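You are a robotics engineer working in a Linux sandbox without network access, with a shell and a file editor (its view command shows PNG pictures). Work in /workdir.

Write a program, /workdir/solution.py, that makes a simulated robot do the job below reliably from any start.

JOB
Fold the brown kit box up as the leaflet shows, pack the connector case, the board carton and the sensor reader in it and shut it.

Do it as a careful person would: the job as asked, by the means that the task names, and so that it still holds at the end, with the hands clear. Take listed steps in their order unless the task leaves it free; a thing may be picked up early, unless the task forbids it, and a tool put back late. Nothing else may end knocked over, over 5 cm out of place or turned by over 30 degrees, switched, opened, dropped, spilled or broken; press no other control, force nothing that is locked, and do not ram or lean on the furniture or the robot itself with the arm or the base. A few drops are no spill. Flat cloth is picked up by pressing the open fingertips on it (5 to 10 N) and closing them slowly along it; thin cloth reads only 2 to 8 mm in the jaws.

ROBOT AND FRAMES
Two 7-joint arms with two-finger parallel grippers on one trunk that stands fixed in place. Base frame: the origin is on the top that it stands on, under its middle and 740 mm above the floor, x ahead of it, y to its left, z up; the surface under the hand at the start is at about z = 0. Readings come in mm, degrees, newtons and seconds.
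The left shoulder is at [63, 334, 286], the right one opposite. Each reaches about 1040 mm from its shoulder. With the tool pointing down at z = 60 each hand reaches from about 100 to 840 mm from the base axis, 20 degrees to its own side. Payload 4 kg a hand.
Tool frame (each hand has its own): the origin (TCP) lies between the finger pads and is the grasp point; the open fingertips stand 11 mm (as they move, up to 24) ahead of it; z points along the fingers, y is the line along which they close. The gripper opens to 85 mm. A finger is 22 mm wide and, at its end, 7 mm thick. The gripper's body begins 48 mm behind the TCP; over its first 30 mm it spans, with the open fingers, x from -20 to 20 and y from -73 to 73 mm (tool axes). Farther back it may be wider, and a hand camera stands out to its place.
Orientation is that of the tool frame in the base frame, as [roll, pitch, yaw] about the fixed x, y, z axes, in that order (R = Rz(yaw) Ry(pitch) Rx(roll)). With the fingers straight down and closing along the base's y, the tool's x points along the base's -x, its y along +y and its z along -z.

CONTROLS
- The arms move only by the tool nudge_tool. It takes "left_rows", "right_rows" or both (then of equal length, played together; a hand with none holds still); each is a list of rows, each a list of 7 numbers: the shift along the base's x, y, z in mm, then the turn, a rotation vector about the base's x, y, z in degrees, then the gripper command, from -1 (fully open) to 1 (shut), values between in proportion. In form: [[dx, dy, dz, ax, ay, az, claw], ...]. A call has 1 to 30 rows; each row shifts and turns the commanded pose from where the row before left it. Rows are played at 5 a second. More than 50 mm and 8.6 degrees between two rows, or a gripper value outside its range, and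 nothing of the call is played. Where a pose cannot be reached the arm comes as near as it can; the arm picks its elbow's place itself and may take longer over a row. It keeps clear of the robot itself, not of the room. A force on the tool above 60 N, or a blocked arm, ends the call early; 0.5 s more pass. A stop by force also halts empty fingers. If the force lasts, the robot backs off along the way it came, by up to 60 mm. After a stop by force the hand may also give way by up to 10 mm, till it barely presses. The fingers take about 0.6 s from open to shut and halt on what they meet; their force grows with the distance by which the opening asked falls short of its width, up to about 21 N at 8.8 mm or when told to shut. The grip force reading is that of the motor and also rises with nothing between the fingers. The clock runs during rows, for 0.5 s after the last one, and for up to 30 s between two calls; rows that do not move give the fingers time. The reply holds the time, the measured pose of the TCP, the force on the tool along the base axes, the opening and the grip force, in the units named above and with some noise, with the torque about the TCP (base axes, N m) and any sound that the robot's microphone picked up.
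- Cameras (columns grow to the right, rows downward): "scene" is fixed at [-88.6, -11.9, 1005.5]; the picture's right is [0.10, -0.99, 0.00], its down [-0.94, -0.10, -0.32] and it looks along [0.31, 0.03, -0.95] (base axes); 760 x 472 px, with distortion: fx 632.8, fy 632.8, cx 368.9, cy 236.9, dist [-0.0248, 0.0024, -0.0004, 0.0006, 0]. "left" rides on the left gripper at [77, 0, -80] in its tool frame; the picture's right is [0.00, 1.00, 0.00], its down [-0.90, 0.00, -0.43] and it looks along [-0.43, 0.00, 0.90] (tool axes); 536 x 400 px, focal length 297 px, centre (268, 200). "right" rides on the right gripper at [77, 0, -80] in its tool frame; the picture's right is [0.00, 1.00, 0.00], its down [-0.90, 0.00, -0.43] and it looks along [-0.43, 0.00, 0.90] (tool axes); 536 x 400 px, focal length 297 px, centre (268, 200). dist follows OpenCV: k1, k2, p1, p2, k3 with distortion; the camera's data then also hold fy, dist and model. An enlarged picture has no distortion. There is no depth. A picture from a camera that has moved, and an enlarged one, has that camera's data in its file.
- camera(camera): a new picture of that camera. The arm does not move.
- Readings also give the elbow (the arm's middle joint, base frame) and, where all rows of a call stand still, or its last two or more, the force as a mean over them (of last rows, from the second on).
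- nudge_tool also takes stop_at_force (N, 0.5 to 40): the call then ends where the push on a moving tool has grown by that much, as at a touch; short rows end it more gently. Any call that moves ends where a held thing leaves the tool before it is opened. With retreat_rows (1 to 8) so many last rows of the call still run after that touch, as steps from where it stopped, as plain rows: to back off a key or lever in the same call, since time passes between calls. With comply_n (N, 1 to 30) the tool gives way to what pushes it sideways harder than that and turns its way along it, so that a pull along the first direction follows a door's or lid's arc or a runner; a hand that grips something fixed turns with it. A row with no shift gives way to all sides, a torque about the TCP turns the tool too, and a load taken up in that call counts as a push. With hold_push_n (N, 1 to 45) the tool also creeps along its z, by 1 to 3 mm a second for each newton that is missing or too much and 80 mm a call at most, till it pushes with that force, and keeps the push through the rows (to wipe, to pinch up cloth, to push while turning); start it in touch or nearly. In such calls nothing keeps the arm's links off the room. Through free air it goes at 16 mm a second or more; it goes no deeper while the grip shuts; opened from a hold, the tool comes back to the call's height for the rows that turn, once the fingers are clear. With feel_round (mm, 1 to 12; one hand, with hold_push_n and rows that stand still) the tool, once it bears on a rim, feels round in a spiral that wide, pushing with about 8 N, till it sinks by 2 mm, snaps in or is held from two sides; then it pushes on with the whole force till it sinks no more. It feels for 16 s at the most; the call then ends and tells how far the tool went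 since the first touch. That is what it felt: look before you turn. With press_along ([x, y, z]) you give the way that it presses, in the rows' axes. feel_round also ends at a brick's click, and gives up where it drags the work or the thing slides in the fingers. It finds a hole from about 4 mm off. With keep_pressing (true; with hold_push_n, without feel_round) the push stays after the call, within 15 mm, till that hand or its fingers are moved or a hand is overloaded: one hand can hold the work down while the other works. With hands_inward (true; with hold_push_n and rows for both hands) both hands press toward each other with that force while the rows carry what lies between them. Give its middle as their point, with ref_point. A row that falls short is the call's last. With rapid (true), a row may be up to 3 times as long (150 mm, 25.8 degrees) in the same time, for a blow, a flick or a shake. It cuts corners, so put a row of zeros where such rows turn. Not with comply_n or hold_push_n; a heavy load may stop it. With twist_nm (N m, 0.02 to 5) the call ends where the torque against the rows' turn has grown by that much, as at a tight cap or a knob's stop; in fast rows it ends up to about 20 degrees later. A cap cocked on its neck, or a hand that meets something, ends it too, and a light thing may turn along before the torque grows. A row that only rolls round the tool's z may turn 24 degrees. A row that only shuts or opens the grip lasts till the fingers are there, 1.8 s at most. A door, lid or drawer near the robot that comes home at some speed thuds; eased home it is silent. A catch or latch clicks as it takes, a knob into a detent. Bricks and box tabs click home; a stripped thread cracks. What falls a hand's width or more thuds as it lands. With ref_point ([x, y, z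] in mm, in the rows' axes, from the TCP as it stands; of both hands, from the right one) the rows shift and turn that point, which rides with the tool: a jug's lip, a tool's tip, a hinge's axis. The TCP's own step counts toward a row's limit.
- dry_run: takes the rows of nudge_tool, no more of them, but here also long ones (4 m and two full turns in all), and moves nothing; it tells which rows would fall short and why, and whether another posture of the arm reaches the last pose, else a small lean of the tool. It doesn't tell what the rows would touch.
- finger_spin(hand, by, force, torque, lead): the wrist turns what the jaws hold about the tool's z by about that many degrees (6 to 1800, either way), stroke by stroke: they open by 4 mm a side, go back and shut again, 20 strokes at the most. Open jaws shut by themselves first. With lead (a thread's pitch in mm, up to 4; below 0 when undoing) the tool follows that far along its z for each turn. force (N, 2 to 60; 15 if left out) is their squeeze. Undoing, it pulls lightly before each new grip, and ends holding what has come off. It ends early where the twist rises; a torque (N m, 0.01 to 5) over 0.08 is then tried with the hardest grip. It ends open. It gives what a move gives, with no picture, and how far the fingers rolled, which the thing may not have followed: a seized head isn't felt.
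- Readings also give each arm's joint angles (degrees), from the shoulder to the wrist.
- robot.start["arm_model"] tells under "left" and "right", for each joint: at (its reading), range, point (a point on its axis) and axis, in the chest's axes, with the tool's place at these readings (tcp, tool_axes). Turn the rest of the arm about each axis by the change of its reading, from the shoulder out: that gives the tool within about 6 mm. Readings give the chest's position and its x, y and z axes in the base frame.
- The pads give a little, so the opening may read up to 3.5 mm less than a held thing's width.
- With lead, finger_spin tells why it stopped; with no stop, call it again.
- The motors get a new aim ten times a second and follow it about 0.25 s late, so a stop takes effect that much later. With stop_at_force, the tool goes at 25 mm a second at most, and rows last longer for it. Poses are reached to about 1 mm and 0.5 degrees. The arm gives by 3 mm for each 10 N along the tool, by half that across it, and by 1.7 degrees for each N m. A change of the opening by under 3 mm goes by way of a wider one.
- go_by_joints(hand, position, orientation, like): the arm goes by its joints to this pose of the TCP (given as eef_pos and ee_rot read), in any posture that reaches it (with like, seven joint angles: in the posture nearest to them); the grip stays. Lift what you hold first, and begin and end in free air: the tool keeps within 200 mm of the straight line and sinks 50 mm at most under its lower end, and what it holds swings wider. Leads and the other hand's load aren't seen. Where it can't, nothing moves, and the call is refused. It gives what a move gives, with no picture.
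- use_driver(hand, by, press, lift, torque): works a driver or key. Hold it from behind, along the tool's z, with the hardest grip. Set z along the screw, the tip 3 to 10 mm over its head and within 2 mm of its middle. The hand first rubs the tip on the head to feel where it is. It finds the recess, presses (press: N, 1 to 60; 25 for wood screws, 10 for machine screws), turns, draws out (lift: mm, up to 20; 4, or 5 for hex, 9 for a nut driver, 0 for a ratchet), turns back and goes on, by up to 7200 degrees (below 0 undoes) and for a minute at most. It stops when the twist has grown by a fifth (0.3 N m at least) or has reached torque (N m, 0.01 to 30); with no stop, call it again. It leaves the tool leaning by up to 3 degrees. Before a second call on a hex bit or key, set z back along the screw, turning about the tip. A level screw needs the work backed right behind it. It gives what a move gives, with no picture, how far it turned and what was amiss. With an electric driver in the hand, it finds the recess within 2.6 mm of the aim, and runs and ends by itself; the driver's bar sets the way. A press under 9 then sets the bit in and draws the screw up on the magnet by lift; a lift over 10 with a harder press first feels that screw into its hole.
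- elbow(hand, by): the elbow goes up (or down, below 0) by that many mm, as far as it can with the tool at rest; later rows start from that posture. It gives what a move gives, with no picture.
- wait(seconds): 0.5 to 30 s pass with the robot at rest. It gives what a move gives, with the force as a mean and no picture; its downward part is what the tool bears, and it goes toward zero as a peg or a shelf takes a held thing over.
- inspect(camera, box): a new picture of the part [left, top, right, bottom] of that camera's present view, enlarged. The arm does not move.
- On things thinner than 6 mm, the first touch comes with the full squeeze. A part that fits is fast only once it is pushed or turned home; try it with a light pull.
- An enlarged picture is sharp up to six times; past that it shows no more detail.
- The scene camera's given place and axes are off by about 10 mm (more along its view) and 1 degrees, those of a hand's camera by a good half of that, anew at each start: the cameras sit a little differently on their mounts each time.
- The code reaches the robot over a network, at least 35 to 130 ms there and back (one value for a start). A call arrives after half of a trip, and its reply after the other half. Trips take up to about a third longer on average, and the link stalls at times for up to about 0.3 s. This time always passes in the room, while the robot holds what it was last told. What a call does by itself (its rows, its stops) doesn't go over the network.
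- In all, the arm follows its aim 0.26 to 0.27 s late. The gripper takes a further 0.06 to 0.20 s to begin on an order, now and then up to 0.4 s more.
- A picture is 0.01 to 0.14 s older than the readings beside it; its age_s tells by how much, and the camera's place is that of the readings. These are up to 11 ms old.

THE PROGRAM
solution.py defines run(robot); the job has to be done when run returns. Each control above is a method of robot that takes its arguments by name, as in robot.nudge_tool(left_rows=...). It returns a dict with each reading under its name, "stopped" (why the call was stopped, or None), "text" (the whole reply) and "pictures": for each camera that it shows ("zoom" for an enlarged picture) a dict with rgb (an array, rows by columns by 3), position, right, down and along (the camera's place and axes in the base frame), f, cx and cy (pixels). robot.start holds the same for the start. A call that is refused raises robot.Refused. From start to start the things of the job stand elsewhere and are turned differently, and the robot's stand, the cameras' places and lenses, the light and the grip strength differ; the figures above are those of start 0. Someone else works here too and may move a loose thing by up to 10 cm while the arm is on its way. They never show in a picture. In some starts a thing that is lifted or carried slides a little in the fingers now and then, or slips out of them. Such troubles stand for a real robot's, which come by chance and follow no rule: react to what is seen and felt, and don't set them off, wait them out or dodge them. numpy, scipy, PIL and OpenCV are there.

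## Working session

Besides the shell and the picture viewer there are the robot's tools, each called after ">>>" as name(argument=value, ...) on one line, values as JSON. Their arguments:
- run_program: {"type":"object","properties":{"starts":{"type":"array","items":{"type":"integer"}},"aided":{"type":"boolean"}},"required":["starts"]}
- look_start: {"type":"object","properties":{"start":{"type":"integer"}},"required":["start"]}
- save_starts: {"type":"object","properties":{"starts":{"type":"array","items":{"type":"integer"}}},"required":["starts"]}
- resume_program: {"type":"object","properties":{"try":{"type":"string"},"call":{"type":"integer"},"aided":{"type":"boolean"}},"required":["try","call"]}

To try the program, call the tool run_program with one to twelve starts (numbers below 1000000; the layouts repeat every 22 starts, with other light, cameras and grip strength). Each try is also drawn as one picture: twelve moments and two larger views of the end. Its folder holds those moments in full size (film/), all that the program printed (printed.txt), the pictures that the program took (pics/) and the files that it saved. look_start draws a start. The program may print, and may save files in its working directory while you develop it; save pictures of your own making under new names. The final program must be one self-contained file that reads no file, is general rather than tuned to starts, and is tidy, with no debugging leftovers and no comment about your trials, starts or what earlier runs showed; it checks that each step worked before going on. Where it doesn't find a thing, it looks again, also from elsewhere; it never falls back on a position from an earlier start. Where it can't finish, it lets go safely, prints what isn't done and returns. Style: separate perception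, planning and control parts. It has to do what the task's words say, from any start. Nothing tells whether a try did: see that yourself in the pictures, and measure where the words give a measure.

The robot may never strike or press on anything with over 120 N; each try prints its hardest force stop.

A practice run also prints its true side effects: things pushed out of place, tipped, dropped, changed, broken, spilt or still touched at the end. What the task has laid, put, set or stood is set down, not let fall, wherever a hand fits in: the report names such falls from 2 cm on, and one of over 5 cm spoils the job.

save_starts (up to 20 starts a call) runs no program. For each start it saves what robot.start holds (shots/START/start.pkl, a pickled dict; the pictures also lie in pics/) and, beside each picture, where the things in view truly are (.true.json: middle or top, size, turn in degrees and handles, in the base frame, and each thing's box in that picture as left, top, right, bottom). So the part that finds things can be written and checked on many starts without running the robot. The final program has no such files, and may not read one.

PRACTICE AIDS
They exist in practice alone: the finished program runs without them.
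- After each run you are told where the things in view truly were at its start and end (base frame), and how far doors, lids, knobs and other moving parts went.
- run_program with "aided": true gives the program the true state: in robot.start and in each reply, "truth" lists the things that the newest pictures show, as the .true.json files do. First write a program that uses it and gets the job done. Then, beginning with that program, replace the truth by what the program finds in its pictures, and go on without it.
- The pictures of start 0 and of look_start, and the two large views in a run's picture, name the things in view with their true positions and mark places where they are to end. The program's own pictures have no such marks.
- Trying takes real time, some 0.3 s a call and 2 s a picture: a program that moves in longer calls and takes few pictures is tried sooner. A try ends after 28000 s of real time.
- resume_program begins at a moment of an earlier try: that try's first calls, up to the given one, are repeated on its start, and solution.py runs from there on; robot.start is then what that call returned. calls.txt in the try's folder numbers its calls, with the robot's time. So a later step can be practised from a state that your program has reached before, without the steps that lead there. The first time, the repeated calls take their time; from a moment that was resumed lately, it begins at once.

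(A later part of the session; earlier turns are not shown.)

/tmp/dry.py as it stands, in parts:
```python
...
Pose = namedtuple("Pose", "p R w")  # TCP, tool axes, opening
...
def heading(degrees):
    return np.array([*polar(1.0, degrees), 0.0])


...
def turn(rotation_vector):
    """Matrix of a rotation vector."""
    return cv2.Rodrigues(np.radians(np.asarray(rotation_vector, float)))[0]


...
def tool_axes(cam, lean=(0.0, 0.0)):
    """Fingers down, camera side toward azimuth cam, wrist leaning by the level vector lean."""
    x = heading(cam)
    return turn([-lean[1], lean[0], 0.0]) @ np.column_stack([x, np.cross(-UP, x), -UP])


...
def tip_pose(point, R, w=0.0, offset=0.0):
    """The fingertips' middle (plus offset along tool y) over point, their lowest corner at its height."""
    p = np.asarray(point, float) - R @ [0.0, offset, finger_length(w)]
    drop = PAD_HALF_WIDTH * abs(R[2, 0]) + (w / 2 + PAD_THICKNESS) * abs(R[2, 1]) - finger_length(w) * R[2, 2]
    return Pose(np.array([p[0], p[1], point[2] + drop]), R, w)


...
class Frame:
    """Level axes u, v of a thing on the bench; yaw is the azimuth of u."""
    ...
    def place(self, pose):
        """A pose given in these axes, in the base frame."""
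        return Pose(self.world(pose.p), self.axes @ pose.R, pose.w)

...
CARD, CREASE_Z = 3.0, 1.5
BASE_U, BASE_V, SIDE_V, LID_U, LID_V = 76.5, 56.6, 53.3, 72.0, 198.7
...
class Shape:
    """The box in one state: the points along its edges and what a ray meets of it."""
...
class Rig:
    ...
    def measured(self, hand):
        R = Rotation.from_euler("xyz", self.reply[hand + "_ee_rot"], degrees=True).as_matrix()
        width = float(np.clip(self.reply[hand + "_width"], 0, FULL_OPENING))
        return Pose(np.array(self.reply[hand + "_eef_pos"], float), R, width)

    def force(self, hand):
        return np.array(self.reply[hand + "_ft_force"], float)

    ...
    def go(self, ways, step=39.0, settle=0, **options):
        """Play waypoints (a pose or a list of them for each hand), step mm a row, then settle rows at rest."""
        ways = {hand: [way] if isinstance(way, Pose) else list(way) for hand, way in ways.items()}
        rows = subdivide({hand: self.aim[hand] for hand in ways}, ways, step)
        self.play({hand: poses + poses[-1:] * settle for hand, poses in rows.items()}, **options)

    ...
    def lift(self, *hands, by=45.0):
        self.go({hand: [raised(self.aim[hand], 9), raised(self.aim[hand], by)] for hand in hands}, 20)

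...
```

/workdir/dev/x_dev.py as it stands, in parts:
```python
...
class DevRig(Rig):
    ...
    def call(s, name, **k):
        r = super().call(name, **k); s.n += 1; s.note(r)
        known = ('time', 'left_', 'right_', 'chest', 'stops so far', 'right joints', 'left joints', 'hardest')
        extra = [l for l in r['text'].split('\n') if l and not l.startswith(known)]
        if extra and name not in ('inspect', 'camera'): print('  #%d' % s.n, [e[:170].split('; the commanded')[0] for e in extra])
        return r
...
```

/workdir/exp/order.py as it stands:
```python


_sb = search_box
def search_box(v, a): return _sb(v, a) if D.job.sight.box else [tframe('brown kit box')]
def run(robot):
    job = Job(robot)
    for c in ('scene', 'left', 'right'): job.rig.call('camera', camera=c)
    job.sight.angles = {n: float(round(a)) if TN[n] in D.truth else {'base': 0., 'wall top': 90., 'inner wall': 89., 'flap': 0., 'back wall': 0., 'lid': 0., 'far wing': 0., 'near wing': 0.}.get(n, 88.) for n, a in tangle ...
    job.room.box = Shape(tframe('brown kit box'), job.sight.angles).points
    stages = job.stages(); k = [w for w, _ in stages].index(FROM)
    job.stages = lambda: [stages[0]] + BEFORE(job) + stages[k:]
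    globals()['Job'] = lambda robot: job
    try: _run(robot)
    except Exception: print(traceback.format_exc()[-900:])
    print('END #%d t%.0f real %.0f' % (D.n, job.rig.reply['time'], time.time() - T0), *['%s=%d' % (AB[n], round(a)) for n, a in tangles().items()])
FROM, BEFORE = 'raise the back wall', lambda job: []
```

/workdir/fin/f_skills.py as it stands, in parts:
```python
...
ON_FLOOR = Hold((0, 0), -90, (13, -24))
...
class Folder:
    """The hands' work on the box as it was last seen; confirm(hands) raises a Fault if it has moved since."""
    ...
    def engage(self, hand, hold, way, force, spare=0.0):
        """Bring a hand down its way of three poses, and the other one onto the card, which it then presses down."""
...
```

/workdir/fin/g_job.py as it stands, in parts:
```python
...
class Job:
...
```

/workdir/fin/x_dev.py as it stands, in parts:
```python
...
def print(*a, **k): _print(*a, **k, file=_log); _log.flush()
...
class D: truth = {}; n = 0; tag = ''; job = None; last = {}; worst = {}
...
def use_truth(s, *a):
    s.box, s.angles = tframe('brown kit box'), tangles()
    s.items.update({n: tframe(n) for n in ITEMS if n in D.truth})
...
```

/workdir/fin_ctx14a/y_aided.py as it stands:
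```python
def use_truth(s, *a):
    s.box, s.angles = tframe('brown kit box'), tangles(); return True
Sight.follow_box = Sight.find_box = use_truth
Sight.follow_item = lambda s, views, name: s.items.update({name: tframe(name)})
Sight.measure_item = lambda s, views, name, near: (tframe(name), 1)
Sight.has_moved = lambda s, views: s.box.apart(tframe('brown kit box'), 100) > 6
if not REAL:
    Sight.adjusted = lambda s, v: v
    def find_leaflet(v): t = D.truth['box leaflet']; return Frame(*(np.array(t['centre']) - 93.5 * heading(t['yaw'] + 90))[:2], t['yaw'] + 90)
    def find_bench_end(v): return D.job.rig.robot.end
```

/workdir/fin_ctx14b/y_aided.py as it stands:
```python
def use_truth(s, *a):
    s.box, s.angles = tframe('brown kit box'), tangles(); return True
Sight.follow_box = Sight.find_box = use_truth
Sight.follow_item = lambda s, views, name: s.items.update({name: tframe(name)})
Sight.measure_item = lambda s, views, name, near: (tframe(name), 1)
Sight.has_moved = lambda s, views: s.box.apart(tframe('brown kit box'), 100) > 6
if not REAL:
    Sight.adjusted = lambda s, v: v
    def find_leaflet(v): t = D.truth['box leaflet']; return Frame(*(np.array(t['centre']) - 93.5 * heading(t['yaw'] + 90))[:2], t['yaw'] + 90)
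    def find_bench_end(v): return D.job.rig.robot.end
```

```bash
cd /workdir
echo 0 > exp/var.json; cat > exp/lift.py <<'E'


def run(robot):
    k = int(open('/workdir/exp/var.json').read()); open('/workdir/exp/var.json', 'w').write(str(k + 1))
    job = Job(robot)
    for c in ('scene', 'left', 'right'): job.rig.call('camera', camera=c)
    use_truth(job.sight); job.room.bench_end = 410; job.room.leaflet = Frame(420, -38, 0)
    job.room.box = Shape(job.sight.box, job.sight.angles).points
    f = Folder(job.rig, job.sight.box, job.sight.angles, lambda h: 0); rig = job.rig
    cam, lean, co, pre = [(180, 0, 0, (6, 6)), (200, 0, 0, (6, 9)), (200, 20, 0.8, (6, 9))][k]; print('variant', cam, lean, co, pre)
    hinge = np.array([0, BASE_V, CREASE_Z]); n = heading(20)
    def beside(a, off, z=-1.0):
        edge = np.array([61.0, 215, 0]) + off * n
        pose = tip_pose(edge + 11 * heading(cam - 180) + [0, 6.5 * (cam == 180) - 5 * (lean > 0), z], tool_axes(cam, lean * heading(110)[:2]))
        R = turn([co * a, 0, 0]); edge[2] = 1.5
        return f.box.place(Pose(hinge + turn([a, 0, 0]) @ (edge - hinge) + R @ (pose.p - edge), R @ pose.R, 0.0))
    try:
        f.engage(LEFT, ON_FLOOR, [beside(0, 8, 55), beside(0, 8, 6), beside(0, 6)], 40)
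        for a in (0, 4, 8, 12, 16, 20, 25, 30, 35, 40, 47, 55):
            rig.go({LEFT: beside(a, -np.interp(a, (0, 30), pre))}, 5, 3); print('   a', a, rig.measured(LEFT).p - rig.aim[LEFT].p, rig.force(LEFT), D.truth['brown kit box']['yaw'])
    except Exception: print(traceback.format_exc()[-600:])
E
./mkfin.sh x_dev.py y_aided.py ../exp/lift.py
```

```text
(no output)
```

>>> resume_program(try="095_start154", call=279, aided=true)

```text
start 154: the program ran to its end; ended at 550 s after 21 calls; force stops 0; side effects: kit box is still touched; picture: runs/099_start154/film.png
truly, at the start (base frame, mm): brown kit box middle [152.0, -25.0, 2.0], turned -60.0 degrees; connector case middle [272.0, 316.0, 9.0], turned -127.0 degrees; brown kit box inside top [154.0, -24.0, 3.0], turned -60.0 degrees; board carton middle [183.0, 201.0, 9.0], turned 22.0 degrees; sensor reader middle [236.0, -201.0, 9.0], turned -159.0 degrees; box leaflet middle [518.0, -38.0, 133.0], turned -89.0 degrees; brown kit box right lid wing middle [325.0, -24.0, 2.0], turned to 0.0 degrees (shut 90.0, open 0.0); brown kit box right back ear middle [266.0, -70.0, 2.0], turned to 0.0 degrees (shut 90.0, open 0.0); brown kit box lid flap middle [337.0, 82.0, 2.0], turned to 0.0 degrees (shut 90.0, open 0.0); brown kit box lid middle [280.0, 49.0, 2.0], turned to -0.0 degrees (shut 90.0, open 0.0); brown kit box back wall middle [218.0, 13.0, 2.0], turned to -0.0 degrees (shut 90.0, open 0.0); brown kit box right side middle [201.0, -108.0, 2.0], turned to 0.0 degrees (shut 90.0, open 0.0); brown kit box left lid wing middle [239.0, 124.0, 2.0], turned to 0.0 degrees (shut 90.0, open 0.0); brown kit box right front ear middle [134.0, -147.0, 2.0], turned to -0.0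 degrees (shut 90.0, open 0.0); brown kit box left back ear middle [170.0, 96.0, 2.0], turned to 0.0 degrees (shut 90.0, open 0.0)
truly, at the end (base frame, mm): brown kit box middle [240.0, -52.0, 1.0], turned 1.0 degrees; connector case middle [322.0, 277.0, 9.0], turned -90.0 degrees; brown kit box inside top [240.0, -50.0, 3.0], turned 1.0 degrees; board carton middle [321.0, 355.0, 9.0], turned 90.0 degrees; brown kit box inner wall middle [241.0, -101.0, 21.0], turned to 88.5 degrees (shut 90.0, open 0.0); brown kit box wall top middle [241.0, -105.0, 41.0], turned to 90.5 degrees (shut 90.0, open 0.0); brown kit box front wall middle [241.0, -108.0, 21.0], turned to 89.2 degrees (shut 90.0, open 0.0); brown kit box right front ear middle [294.0, -104.0, 21.0], turned to 89.5 degrees (shut 90.0, open 0.0); brown kit box right side middle [317.0, -50.0, 21.0], turned to 89.2 degrees (shut 90.0, open 0.0); brown kit box left side middle [164.0, -53.0, 21.0], turned to 89.2 degrees (shut 90.0, open 0.0); brown kit box right back ear middle [294.0, 6.0, 21.0], turned to 81.4 degrees (shut 90.0, open 0.0); brown kit box left back ear middle [185.0, 4.0, 21.0], turned to 82.0 degrees (shut 90.0, open 0.0); brown kit box back wall middle [239.0, 25.0, 3.0], turned to 3.3 degrees (shut 90.0, open 0.0); brown kit box right lid wing middle [324.0, 100.0, 6.0], turned to 0.2 degrees (shut 90.0, open 0.0); brown kit box lid middle [238.0, 96.0, 6.0], turned to -1.0 degrees (shut 90.0, open 0.0); brown kit box lid flap middle [236.0, 162.0, 8.0], turned to 0.1 degrees (shut 90.0, open 0.0)
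truly, parts that move: brown kit box right lid wing turns from 90 (shut) to 0 (open) degrees: 0 at the start, 0 to 0.2 on the way, 0.2 at the end; brown kit box right back ear turns from 90 (shut) to 0 (open) degrees: 0 at the start, 0 to 81.5 on the way, 81.4 at the end; brown kit box lid flap turns from 90 (shut) to 0 (open) degrees: 0 at the start, -1.4 to 0.1 on the way, 0.1 at the end; brown kit box lid turns from 90 (shut) to 0 (open) degrees: -0 at the start, -1 to 0.1 on the way, -1 at the end; brown kit box back wall turns from 90 (shut) to 0 (open) degrees: -0 at the start, -0.1 to 19.2 on the way, 3.3 at the end; brown kit box right side turns from 90 (shut) to 0 (open) degrees: 0 at the start, 0 to 89.2 on the way, 89.2 at the end; brown kit box left lid wing turns from 90 (shut) to 0 (open) degrees: 0 at the start, 0 to 1 on the way, 1 at the end; brown kit box right front ear turns from 90 (shut) to 0 (open) degrees: -0 at the start, -0 to 89.5 on the way, 89.5 at the end
```

```bash
cd /workdir && cat exp/var.json; cut -c1-150 runs/099_start154/log.txt | grep -v " J *$" | sed 's/r F.*w0 z[34]\.[0-9]//'
```

```text
1variant 180 0 0 (6, 6)
  #4 t512 engage:1393 J FW=89 WT=90 IW=88 fs=89 fbe=82 ffe=90 ns=89 nw=1 nbe=82 box=(241 -52 2 y0) conn=(322 277 9 y-90) boar=(321 355 9 y90) sens=(32
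  #6 t523 engage:1393 l F0 0 0 w0 z54.8 r F0 0 0 w0 z58.1 
  #7 t524 engage:1394 l F0 0 0 w0 z6.3 r F0 -1 1 w0 z12.7 
  #8 t526 engage:1400 l F1 1 2 w0 z-0.2  box=(241 -52 1 y0)
  #9 t528 engage:1401  
  #10 t530 run:2116 l F9 7 5 w0 z0.0  
   a 0 [5.3 1.4 1. ] [9.4 7.  4.9] 0.0
  #11 t531 run:2116 l F8 4 0 w0 z9.4  BW=3 F=-1
   a 4 [ 4.   1.6 -0.5] [7.8 4.2 0. ] 0.0
  #12 t533 run:2116 l F8 5 0 w0 z20.0  BW=5
   a 8 [ 3.   1.6 -0.8] [ 7.5  4.6 -0.5] 0.0
  #13 t535 run:2116 l F6 5 0 w0 z31.1  BW=7 box=(241 -52 1 y1)
   a 12 [ 2.1  1.6 -0.4] [6.4 4.8 0. ] 1.0
  #14 t537 run:2116 l F4 4 1 w0 z41.5  BW=9 box=(240 -52 1 y1)
   a 16 [ 1.7  1.6 -0.6] [4.2 4.1 1. ] 1.0
  #15 t539 run:2116 l F4 3 1 w0 z52.0  BW=11
   a 20 [ 1.5  0.8 -0.5] [4.2 2.6 1. ] 1.0
  #16 t540 run:2116 l F2 2 0 w0 z65.0  BW=15 F=0
   a 25 [ 1.6  0.3 -0.1] [ 1.8  2.3 -0.2] 1.0
  #17 t542 run:2116 l F4 1 0 w0 z76.7  BW=19
   a 30 [ 0.9  1.  -0.5] [ 3.8  1.4 -0.4] 1.0
  #18 t544 run:2116 l F0 0 0 w0 z88.4  BW=3 fbe=81
   a 35 [ 0.9 -0.3 -0.3] [-0.5 -0.5  0.1] 1.0
  #19 t546 run:2116 l F0 0 0 w0 z98.6  
   a 40 [ 0.5 -0.6 -0.9] [ 0.2 -0.5  0.1] 1.0
  #20 t548 run:2116 l F0 -1 0 w0 z112.8  L=-1
   a 47 [ 0.6 -0.1 -0.5] [ 0.5 -0.8  0.1] 1.0
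  #21 t550 run:2116 l F0 0 0 w0 z126.5  
   a 55 [-0.5 -0.2 -0.6] [0.2 0.5 0.3] 1.0
```

```bash
cd /workdir; ls; ls fin exp; cat mkfin.sh; cat exp/var.json; cat exp/lift.py
```

```text
cal052.pkl
chk.py
data.py
dev
dev_bak_051
dry.sh
ed.py
ex.sh
exp
exr.sh
fake.py
fin
fin_ctx11
fin_ctx12a
fin_ctx12b
fin_ctx13a
fin_ctx13b
fin_ctx14a
fin_ctx14b
fin_ctx8
geo0.py
last.sh
lay.py
meanblank.npy
mk.sh
mkexp.sh
mkfin.sh
mktuck.py
mont.py
off.py
old
pics
roll.py
runs
s_ear.py
s_ear2.py
s_lid.py
search.py
sec.sh
shots
solution.py
start0
sum.sh
t1.py
t2.py
t3.py
t4.py
t5.py
t5b.py
t6.py
t7.py
t8.py
t9.py
t_145.py
t_alias.py
t_alias2.py
t_begin.py
t_cache.py
t_calls.py
t_carry.py
t_cross.py
t_draw.py
t_end.py
t_find.py
t_item.py
t_items3.py
t_leaf.py
t_look.py
t_look2.py
t_moved.py
t_moved2.py
t_packed.py
t_pat.py
t_reach.py
t_rel.py
t_scan.py
t_scan2.py
t_search.py
t_start.py
t_tab.py
t_tpl.py
t_trap.py
t_try.py
t_where.py
t_wing.py
unaided.py
v
vis.py
exp:
aside.py
head.py
lift.py
order.py
pack127.py
probe.py
pull.py
rest.py
roll1.py
roll2.py
roll3.py
roll4.py
roll5.py
roll6.py
shut.py
slide1.py
tuck.py
var.json

fin:
a_geom.py
b_see.py
c_arm.py
d_plan.py
e_rig.py
f_skills.py
g_job.py
x_dev.py
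y_aided.py
y_log.py
#!/bin/bash
# mkfin.sh [extra pieces]: OUT=file overrides solution.py
cd /workdir/fin; O=${OUT:-/workdir/solution.py}; cat [a-g]_*.py "$@" > $O; python3 -c "import ast;ast.parse(open('$O').read())"
1

def run(robot):
    k = int(open('/workdir/exp/var.json').read()); open('/workdir/exp/var.json', 'w').write(str(k + 1))
    job = Job(robot)
    for c in ('scene', 'left', 'right'): job.rig.call('camera', camera=c)
    use_truth(job.sight); job.room.bench_end = 410; job.room.leaflet = Frame(420, -38, 0)
    job.room.box = Shape(job.sight.box, job.sight.angles).points
    f = Folder(job.rig, job.sight.box, job.sight.angles, lambda h: 0); rig = job.rig
    cam, lean, co, pre = [(180, 0, 0, (6, 6)), (200, 0, 0, (6, 9)), (200, 20, 0.8, (6, 9))][k]; print('variant', cam, lean, co, pre)
    hinge = np.array([0, BASE_V, CREASE_Z]); n = heading(20)
    def beside(a, off, z=-1.0):
        edge = np.array([61.0, 215, 0]) + off * n
        pose = tip_pose(edge + 11 * heading(cam - 180) + [0, 6.5 * (cam == 180) - 5 * (lean > 0), z], tool_axes(cam, lean * heading(110)[:2]))
        R = turn([co * a, 0, 0]); edge[2] = 1.5
        return f.box.place(Pose(hinge + turn([a, 0, 0]) @ (edge - hinge) + R @ (pose.p - edge), R @ pose.R, 0.0))
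    try:
        f.engage(LEFT, ON_FLOOR, [beside(0, 8, 55), beside(0, 8, 6), beside(0, 6)], 40)
        for a in (0, 4, 8, 12, 16, 20, 25, 30, 35, 40, 47, 55):
            rig.go({LEFT: beside(a, -np.interp(a, (0, 30), pre))}, 5, 3); print('   a', a, rig.measured(LEFT).p - rig.aim[LEFT].p, rig.force(LEFT), D.truth['brown kit box']['yaw'])
    except Exception: print(traceback.format_exc()[-600:])
```

```bash
cd /workdir; cat fin/f_skills.py
```

```text
Hold = namedtuple("Hold", "at cam lean")  # where a hand presses the card down, in the box's axes
Crease = namedtuple("Crease", "hand along cam lean radii angle hold")  # along: at the lift and at the end of the bend
Ear = namedtuple("Ear", "hand cam bias hold")

CREASES = {  # card keeps little more than half of a bend, so each is bent far past its place
    "far side": Crease(RIGHT, (-20, -40), 180, (2, 0), (0.76, 0.76), 164, Hold((-40, 20), 180, (-6, 12))),
    "near side": Crease(RIGHT, (32, 42), 0, (0, 0), (0.76, 0.76), 164, Hold((40, 10), 0, (14, 12))),
    "far wing": Crease(LEFT, (160, 160), 180, (0, 8), (0.76, 1.2), 166, Hold((-45, 115), 0, (-8, -8))),
    "near wing": Crease(LEFT, (-160, -160), 180, (0, -8), (0.76, 1.2), 166, Hold((45, 140), -45, (15, 0))),
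    "flap": Crease(LEFT, (-20, -20), 90, (8, 0), (0.76, 0.76), 112, Hold((-30, 110), -45, (0, -10)))}
ON_INNER_WALL = Hold((50, -120), -45, (15, 0))
EARS = {"far front ear": Ear(RIGHT, -45, 0, Hold((0, 120), 135, (8, 8))),
        "near front ear": Ear(LEFT, -135, 0, ON_INNER_WALL),
        "near back ear": Ear(LEFT, -25, -8, ON_INNER_WALL),
        "far back ear": Ear(LEFT, 45, 0, ON_INNER_WALL)}
ON_BASE = Hold((-3, 20), 90, (10, 31))
ON_FLOOR = Hold((0, 0), -90, (13, -24))
ROOF = {"front wall": 90, "wall top": 80, "inner wall": 12}  # with the inner wall lying level on the ears
ROLL_V = -53.5  # the middle of the rolled front wall
ON_ROLL = Hold((-56, ROLL_V), 90, (-15, 22))
# the lid's angle, and the v, z and tilt of the fingertip that bends the flap in meanwhile
TUCK = [(53, -43, 97, -20), (56, -42, 86, -20), (60, -41, 76, -20), (65, -40, 66, -18), (71, -39.5, 55, -15),
        (77, -41, 46, -12)]


class Folder:
    """The hands' work on the box as it was last seen; confirm(hands) raises a Fault if it has moved since."""

    def __init__(self, rig, box, angles, confirm):
        self.rig, self.box, self.angles, self.confirm = rig, box, angles, confirm

    def holding(self, hold, height):
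        return self.box.tip((*hold.at, height), hold.cam, hold.lean)

    def rocks(self, hold):
        """Whether the hold is on the raised lid, which tilts the box as it is pressed down to the bench."""
        return hold.at[1] > BASE_V and self.angles["back wall"] > 10

    def descent(self, hold):
        """A holding hand's way down to just above the card; round the back crease, where it rocks the box."""
        u, v = hold.at
        if not self.rocks(hold):
            return [self.holding(hold, z) for z in (55, 9)]
        arc = [polar(v + 9 - BASE_V, a) for a in range(60, 0, -8)]
        return [self.box.tip((u, BASE_V + reach - 9, CARD + height), hold.cam, hold.lean) for reach, height in arc]

    def hover(self, poses, spare=0.0):
        self.rig.fly(poses, spare)
        self.confirm(list(poses))

    def engage(self, hand, hold, way, force, spare=0.0):
        """Bring a hand down its way of three poses, and the other one onto the card, which it then presses down."""
        rig, holder, (above, *down) = self.rig, other(hand), self.descent(hold)
        self.hover({holder: above, hand: way[0]}, spare)
        rig.go({holder: down, hand: [between(*way[:2], (k + 1) / len(down)) for k in range(len(down))]}, 20, 1)
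        rig.trim(*HANDS)
        if rig.force(holder)[2] > 6:
            raise Fault("the holding hand came down on something")
        if not self.rocks(hold):
            self.confirm(HANDS)
        rig.go({holder: self.holding(hold, 3 - force / 2.3), hand: way[2]}, 5, 1)
        rig.press(holder, force)

    def slide(self, carry):
        """Clamp the blank by the edges of its wings and slide it."""
        rig = self.rig

        def poses(frame, clear, height):
            return clamp(rig.room, frame, carry.grips, clear, height)
        self.hover(poses(self.box, 8, 55), carry.spare)
        rig.go(poses(self.box, 8, 8), 20, 1)
        rig.trim(*HANDS)
        self.confirm(HANDS)
        rig.go(poses(self.box, 8, 0), 3)
        rig.go(poses(self.box, -4.5, 0), 3, 1)
        if (rig.force(RIGHT) - rig.force(LEFT)) @ self.box.axes[:, 0] < 4:
            raise Fault("the blank is not between the hands")
        way = [poses(frame, -4.5, 0.5) for frame in carry.frames]
        rig.go({hand: [pair[hand] for pair in way] for hand in HANDS}, 15, 1)
        rig.go(poses(carry.frames[-1], 6, 1), 4)
        rig.lift(*HANDS)

    def crease(self, name):
        """Lift a panel by pushing on its free edge, and bend it over."""
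        rig, box, panel, how = self.rig, self.box, PANELS[name], CREASES[name]
        out, across, hand = heading(panel.out), heading(panel.out + 90), how.hand
        outline = np.array(panel.outline)
        hinge = panel.hinge @ out[:2]
        length, width = (outline @ out[:2]).max() - hinge, np.ptp(outline @ across[:2])
        shift, preload, sink = 0.0, 6.0, 1.5

        def finger(reach, height, along=how.along[0]):
            point = out * (hinge + shift + reach + PAD_HALF_WIDTH) + across * along + UP * height
            return box.tip(point, how.cam, how.lean)

        def over(a):
            radius = length * np.interp(a, (125, 160), how.radii)
            return finger(polar(radius, a)[0] + polar(CREASE_Z, a)[1],
                          polar(min(radius, length), a)[1] + CREASE_Z - polar(CREASE_Z, a)[0],
                          np.interp(a, (60, 100), how.along))
        self.engage(hand, how.hold, [finger(length + 7, z) for z in (100 if self.rocks(how.hold) else 55, 6, -1)], 30)
        if self.angles[name] < 12:
            reach = length - 4
            for _ in range(4):
                rig.go({hand: finger(reach, -sink)}, 4, 1)
                missing = 4.0 * width / length - rig.force(hand) @ box.axes @ out
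                if missing < 1.5:
                    break
                reach -= np.clip(missing / 1.8, 1, 4)
                sink += np.clip(rig.measured(hand).p[2] - finger(reach, 0).p[2], 0, 2)
            else:
                raise Fault("the finger met no edge")
            preload = (rig.measured(hand).p - rig.aim[hand].p) @ box.axes @ out
            shift = reach + preload - length + 0.5
            lift = [finger(polar(length, a)[0] - preload, 1 - sink + polar(0.9 * length, a)[1])
                    for a in range(5, 30, 5)]
            back = [finger(length + 2, polar(0.9 * length, 25)[1] - 6), finger(length + 3, 0.5 - sink / 2)]
            rig.go({hand: lift + back}, 6)
        low = polar(length, 8)[1] + sink / 2
        rig.go({hand: [finger(polar(length, a)[0] - preload * np.interp(a, (8, 60), (0.95, 0.2)),
                              polar(length, a)[1] - low) for a in (8, 13, 20, 28, 36, 44, 52, 60)]}, 6)
        if self.angles[name] < 45 and rig.force(hand) @ box.axes @ out < 0.8:
            raise Fault("the edge slipped off the finger")
        rig.go({hand: [over(a) for a in np.linspace(70, how.angle, 7)]}, 6)
        for _ in range(3):
            high = rig.measured(hand).p[2] - over(how.angle).p[2]
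            if name == "flap" or high < 1 or rig.force(hand)[2] > 35:  # the flap's spring is to hold the lid shut
                break
            rig.go({hand: raised(rig.aim[hand], -min(1.3 * high, 7))}, 4)
        rig.go({hand: [rig.aim[hand]] * 4 + [over(a) for a in np.linspace(how.angle, 65, 6)[1:]]}, 12)
        rig.lift(hand)
        rig.go({other(hand): self.descent(how.hold)[::-1]}, 20)

    def ear(self, name):
        """Sweep an ear round its upright hinge, low down and leaning away from it."""
        rig, how = self.rig, EARS[name]
        s, t, R = SIDES[name.split()[0]], ENDS[name.split()[1]], tool_axes(how.cam)

        def finger(a, height=5.0, off=0.0):
            cos, sin = polar(1.0, a)
            along, normal = np.array([-s * sin, t * cos, 0]), np.array([s * cos, t * sin, 0])
            support = PAD_HALF_WIDTH * abs(normal @ R[:, 0]) + PAD_THICKNESS * abs(normal @ R[:, 1])
            point = ([s * 78, t * SIDE_V, height] + np.interp(a, (0, 90), (35, 31)) * along
                     + (CREASE_Z + support + off) * normal)
            return self.box.tip(point, how.cam, (np.interp(a, (-10, 15), (0, 7)) * normal + how.bias * along)[:2])
        first = np.clip(self.angles[name] + 4, -55, -35)
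        self.engage(how.hand, how.hold, [finger(first, z, 9) for z in (55, 9, 5)], 22, 20)
        rig.go({how.hand: [finger(a) for a in np.linspace(first, 70, 9)]}, 9)
        rig.go({how.hand: [finger(a) for a in np.linspace(70, 155 if t > 0 else 164, 8)[1:]]}, 8, 3, stop_at_force=15)
        rig.go({how.hand: [finger(130), finger(95), finger(65), finger(65, 58)]}, 18)
        rig.lift(other(how.hand))

    def stand(self, name):
        """Push a side that has sunk back upright."""
        s = SIDES[name.split()[0]]

        def finger(u, height):
            return self.box.tip((s * u, 25, height), s * 45)
        self.engage(LEFT, ON_INNER_WALL, [finger(106, 58), finger(106, 33), finger(100, 33)], 22)
        self.rig.go({LEFT: finger(86.5, 33)}, 4, 1)
        self.rig.go({LEFT: [finger(100, 33), finger(100, 58)]}, 20)
        self.rig.lift(RIGHT)

    def astride(self, v, z, w=42.0, u=24.0):
        """The fingers across the front wall, with the inner pad's end at v, z; high up they need less lean."""
        lean = min(np.interp(v, (-130, -60), (16, 6)), np.interp(z, (50, 80), (16, 10)))
        return self.box.tip((u, v - w / 2, z), 0, (lean, 0), w)

    def raise_front(self):
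        """Lift the front panels by their side edge, push them upright, and bend the inner wall over the ears."""
        rig = self.rig

        def beside(a, off, z=0.0):
            reach, height = polar(68, a)
            return self.box.tip((71.2 + PAD_HALF_WIDTH + off, -BASE_V - reach, height + z), 0)

        def wall(a):
            reach, height = polar(82, a)
            return self.astride(-BASE_V - reach - np.interp(a, (20, 90), (4, 8)), height - 14)

        def roof(a):
            reach, height = polar(33, a)
            return self.astride(-BASE_V + reach - polar(8, a)[1], 42.5 + height)
        behind = [self.astride(-BASE_V - 92, z) for z in (80, 14)]
        if self.angles["front wall"] < 20:
            self.engage(RIGHT, ON_BASE, [beside(0, 8, 55), beside(0, 8, 6), beside(0, 6, -1)], 40, 50)
            rig.go({RIGHT: beside(0, -6, -1)}, 4, 1)
            rig.go({RIGHT: [beside(a, -6, -1) for a in (*range(5, 45, 5), 50, 60, 70, 80)]}, 8)
            if rig.force(RIGHT) @ self.box.axes[:, 0] < 2.5:
                raise Fault("the edge slipped off the finger")
            rig.go({RIGHT: [beside(70, -4), beside(60, 10)]}, 15)
            rig.go({RIGHT: [beside(60, 10, 20)] + behind}, 25, 1)
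            rig.trim(RIGHT)
        else:
            self.engage(RIGHT, ON_BASE, behind + behind[1:], 40, 50)
        rig.go({RIGHT: [wall(a) for a in range(20, 91, 10)]}, 10)
        rig.go({RIGHT: [roof(a) for a in range(75, -1, -15)]}, 6)

    def regain_front(self):
        """Draw front panels that are already creased back over the ears."""
        way = []
        for t in np.linspace(0, 1, 7):
            angles = {name: angle + t * max(ROOF.get(name, 0) - angle, 0) for name, angle in self.angles.items()}
            R, shift = placements(Frame(0, 0, 0), angles)["inner wall"]
            way.append(self.astride(*(R @ [0, -129, 0] + shift)[1:]))
        self.engage(RIGHT, ON_BASE, [raised(way[0], z) for z in (40, 16, 8)], 40, 50)
        self.rig.go({RIGHT: way}, 5, stop_at_force=18)

    def squeeze_front(self):
        """Lead the inner wall down with the inner fingertip, while the outer finger backs the front wall."""
        rig = self.rig

        def backing(w, z, u):
            return self.astride(w - BASE_V - 4, z, w, u)
        rig.go({RIGHT: self.astride(-25, 31)}, 5, 1, stop_at_force=18)
        # The pad would stick to the card and curl up, did it not also slide along the wall.
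        for way in ([backing(29, 29, 24), backing(29, 24, 14)], backing(25.5, 16, 0), backing(22, 9, -12)):
            rig.go({RIGHT: way}, 5, 1, stop_at_force=22)
        rig.go({RIGHT: backing(16, 11, -12)}, 4)
        for pull in (5, 8, 11):  # the fingers alone are too weak to draw the tabs over the floor
            rig.go({RIGHT: [self.pinching(14, 0, -12, pull / 2), self.pinching(16, 0, -12, pull)]}, 2, 1)
            rig.go({RIGHT: self.pinching(13, 0, -12)}, 3, 1)
            if rig.measured(RIGHT).w < 12:
                break

    def latch_front(self):
        """Push the pinched inner wall down till its tabs click; if need be again, and with the other hand too."""
        rig = self.rig
        rig.go({RIGHT: self.pinching(-2, 0, -12)}, 3, 1)
        if "click" not in rig.sounds:
            rig.go({RIGHT: self.pinching(5, 14, -12)}, 4, 2)
            rig.go({RIGHT: [self.pinching(12, 14, 40), self.pinching(12, 0, 40)]}, 6, 3)
            rig.go({RIGHT: self.pinching(-3, 0, 40)}, 3, 1)
        if "click" not in rig.sounds:
            rig.go({LEFT: [self.holding(ON_BASE, 58), self.holding(ON_ROLL, 58), self.holding(ON_ROLL, 44)]}, 20)
            rig.go({LEFT: self.holding(ON_ROLL, 26)}, 3, 2)

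    def roll_front(self):
        """Roll the inner wall in over the ears, and push its tabs into their slots."""
        rig = self.rig
        rig.sounds.clear()
        if self.angles["front wall"] > 82:
            self.engage(RIGHT, ON_BASE, [self.pinching(z, 35, -12) for z in (60, 50, 50)], 40, 50)
            rig.go({RIGHT: [self.pinching(13, 35, -12), self.pinching(13, 0, -12)]}, 5, 3, stop_at_force=18)
        else:
            (self.raise_front if self.angles["wall top"] < 25 else self.regain_front)()
            self.squeeze_front()
        if 6 < rig.measured(RIGHT).w < 12:
            self.latch_front()
        along = self.box.local(rig.aim[RIGHT].p)[0]
        rig.go({RIGHT: [self.pinching(9, 0, along), self.astride(-19, 9, 50, along)]}, 3, 3)
        rig.lift(RIGHT, by=70)
        if "click" not in rig.sounds:
            raise Fault("the tabs did not click home")
        self.level_front()
        rig.lift(LEFT)

    def level_front(self):
        """Press the roll's inner edge right down, so that the lid can shut flush."""
        rig, above = self.rig, self.pinching(56, 0, -12, -3)
        rig.go({RIGHT: above}, 20, 3)
        rig.trim(RIGHT)
        rig.go({RIGHT: raised(above, -27)}, 4, 2)
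        rig.go({RIGHT: raised(above, 20)}, 15)

    def pinching(self, height, w, u=0.0, pull=0.0, box=None):
        return (box or self.box).tip((u, ROLL_V - pull, height), 0, (6, 0), w)

    def drag(self, goal):
        """Pinch the rolled front wall, lead the box down onto its base if it is tilted, and draw it to the goal."""
        rig, tilt = self.rig, self.angles["base"]

        def on_roll(height, w, a=tilt):
            pose = self.pinching(height, w, box=Frame(0, 0, 0))
            R, shift = placements(self.box, {**self.angles, "base": a})["base"]
            return Pose(R @ pose.p + shift, R @ pose.R, w)
        rig.fly({LEFT: RESTS[LEFT]})
        self.hover({RIGHT: on_roll(58, 26)}, 30)
        rig.go({RIGHT: on_roll(22, 26)}, 12, 1)
        rig.trim(RIGHT)
        rig.go({RIGHT: on_roll(22, 0)}, 5, 3)
        if rig.measured(RIGHT).w < 4:
            raise Fault("the front wall is not in the fingers")
        down = [on_roll(22, 0, a) for a in np.arange(0, tilt, 4)[::-1]]
        rig.go({RIGHT: down + [self.pinching(22, 0, box=goal)]}, 12, 1)
        rig.go({RIGHT: self.pinching(22, 26, box=goal)}, 5, 3)
        rig.lift(RIGHT)

    def back_wall(self):
        """Lead the lid up by the flap's side edge, till the back wall stands against the ears."""
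        rig, hinge = self.rig, np.array([0, BASE_V, 0])
        first = self.angles["back wall"] + 0.75 * self.angles["lid"]
        below = min(first, 14)  # how far the fingertip reaches past an edge that is off the bench

        def beside(a, off, z=-1.0):
            edge = [62.1, 212, 0] + off * heading(20) + below / 2 * heading(110)
            point = hinge + turn([a, 0, 0]) @ (edge - hinge) + [PAD_HALF_WIDTH, PAD_THICKNESS, z - below]
            return self.box.tip(point, 180, (0, np.interp(a, (30, 100), (0, 8))))
        self.engage(LEFT, ON_FLOOR, [beside(first, 8, 55), beside(first, 8, 6), beside(first, 6)], 40)
        for angles, step in (([first], 4), (np.linspace(first, 103, 21), 14)):
            rig.go({LEFT: [beside(a, -6) for a in angles]}, step, 2)
            if rig.force(LEFT) @ self.box.axes[:, 0] < 2:
                raise Fault("the finger is not on the edge")
        rig.go({LEFT: [beside(a, -6) for a in range(90, 40, -8)] + [beside(42, 10), beside(42, 10, 20)]}, 22)
        rig.lift(RIGHT, by=70)

    def corner(self, v, z, cam, across, tilt, w, toward, side=0):
        """The pose with the fingertip corner that leads in a direction at v, z; side picks a finger by its v."""
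        R = turn([-tilt, 0, 0]) @ tool_axes(cam, (across, 0))
        ys = [s * y for s in (-1, 1) if side * s * R[1, 1] >= 0 for y in (w / 2, w / 2 + PAD_THICKNESS)]
        corners = np.array([(x, y, finger_length(w)) for x in (-PAD_HALF_WIDTH, PAD_HALF_WIDTH) for y in ys]) @ R.T
        best = corners[np.argmax(corners[:, 1:] @ toward)]
        return self.box.place(Pose(np.array([-corners[:, 0].mean(), v - best[1], z - best[2]]), R, w))

    def shut(self):
        """The left hand leads the lid down and backs the box, while the right one tucks the flap in."""
        rig, span = self.rig, 62.0

        def edge(v, z, tilt=-20):
            return self.corner(v, z, -90, np.interp(z, (55, 113), (13, 8)), tilt, 0, (1, -1))

        def behind(a):
            if a <= 60:
                v, z = polar(143.6, a)
                return self.corner(BASE_V + v - 10, z - 22, 0, 16, 38, span, (-1, 0), -1)
            v, z = polar(np.interp(a, (60, 90), (118, 94)), a)
            return self.corner(BASE_V + v + 1.5, z + 1.5, 0, 14, 40, span, (-1, 0), -1)

        def on_lid(a):
            (v, z), (out, rise) = polar(55, 90 + a), polar(1.5, a)
            return self.corner(BASE_V + v + out, 40.5 + z + rise, 0, 12, 42, span, (-out, -rise), -1)

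        def fork(a, off=0.0):
            """One finger behind the back wall, the other on the lid."""
            tilt = np.interp(a, (52, 90), (42, 14))
            v, (cos, sin) = 59.0 - polar(span, tilt)[0], polar(1.0, a)
            return self.corner(v, 40.5 + ((BASE_V - v) * cos + 1.5 + off) / sin, 0, 12, tilt, span, (0.3, -1), -1)
        rear = self.box.local(Shape(self.box, self.angles).points)[:, 1].max()
        ready = self.corner(max(rear + 14, 175), 45, 0, 16, 38, span, (-1, 0), -1)
        self.hover({RIGHT: edge(-45, 68), LEFT: raised(ready, 80)}, 45)
        rig.go({RIGHT: edge(-45, 53), LEFT: ready}, 20, 1)
        rig.trim(*HANDS)
        rig.go({RIGHT: edge(-45, 39)}, 5)
        rig.press(RIGHT, 25)
        rig.go({LEFT: [behind(a) for a in range(30, 91, 10)]}, 12)
        rig.go({LEFT: [on_lid(a) for a in (10, 20, 30, 40, 46)] + [fork(52)]}, 8, 1)
        if rig.force(LEFT)[2] > 6:
            raise Fault("a wing caught on a side")
        rig.go({RIGHT: raised(rig.aim[RIGHT], 14)}, 5)
        rig.go({RIGHT: [edge(-64, 60), edge(-64, 113), edge(-43, 113), edge(-43, 104)]}, 20, 1)
        rig.trim(RIGHT)
        for a, *place in TUCK:
            rig.go({RIGHT: edge(*place), LEFT: fork(a, 0.5)}, 4)
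        rig.go({LEFT: fork(80)}, 3)
        rig.go({RIGHT: edge(-53, 46, -12)}, 3)
        rig.go({LEFT: fork(87)}, 3, 1)
        if rig.force(LEFT)[2] > 12:
            raise Fault("the flap caught on the front wall")
        rig.go({RIGHT: [edge(-53, 65, -12), edge(-36, 65, -25)]}, 15)
        rig.go({RIGHT: edge(-36, 44, -25)}, 5, 1)
        rig.lift(LEFT, by=50)
        rig.go({RIGHT: [edge(-36, 53, -25), edge(-36, 90, -25)]}, 20)


def move_item(rig, grip, stages):
    """From just above the first stage, pick an item up and set it down, by touch, at the last."""
    hand, wide, tight = grip.hand, approach_opening(grip), grip.width - 12

    def carry(way):
        rig.go({hand: [holding(grip, stage, tight) for stage in way]}, 20, 1, carrying=True)
        if rig.measured(hand).w < grip.width - 7:
            raise Fault("the item slipped out")
        rig.trim(hand)

    def set_down():
        """Lower the item, a little to either side if it bears on a neighbour's edge; tell how high it stays."""
        goal = holding(grip, stages[-1], tight)
        high = rig.lower(hand, goal)
        for aside in (-5, 5, -10, 10):
            if abs(high - ITEM_HEIGHT - 2) < 4:
                beside = goal._replace(p=goal.p + aside * stages[-1].frame.axes[:, 0])
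                rig.go({hand: [raised(rig.aim[hand], 5), raised(beside, high + 5)]}, 5, 1, carrying=True)
                high = rig.lower(hand, beside)
        return high
    rig.trim(hand)
    rig.go({hand: holding(grip, stages[0], wide)}, 8, 1, stop_at_force=12)
    rig.go({hand: holding(grip, stages[0], tight)}, settle=3)
    if abs(rig.measured(hand).w - grip.width + 1.5) > 4.5:
        raise Fault("the item is not in the fingers")
    try:
        carry(stages[1:-1])
        if set_down() > ITEM_HEIGHT + 6:
            carry(stages[-2:0:-1])
            raise Fault("the item came down on a wall")
    except Fault:
        if rig.measured(hand).w > grip.width - 7:
            on_bench = holding(grip, stages[0]._replace(z=0.0), tight)
            rig.lower(hand, raised(rig.aim[hand], on_bench.p[2] - rig.aim[hand].p[2]))
        raise
    rig.go({hand: rig.aim[hand]._replace(w=grip.width + 5)}, settle=3)
    rig.lift(hand, by=60)
```

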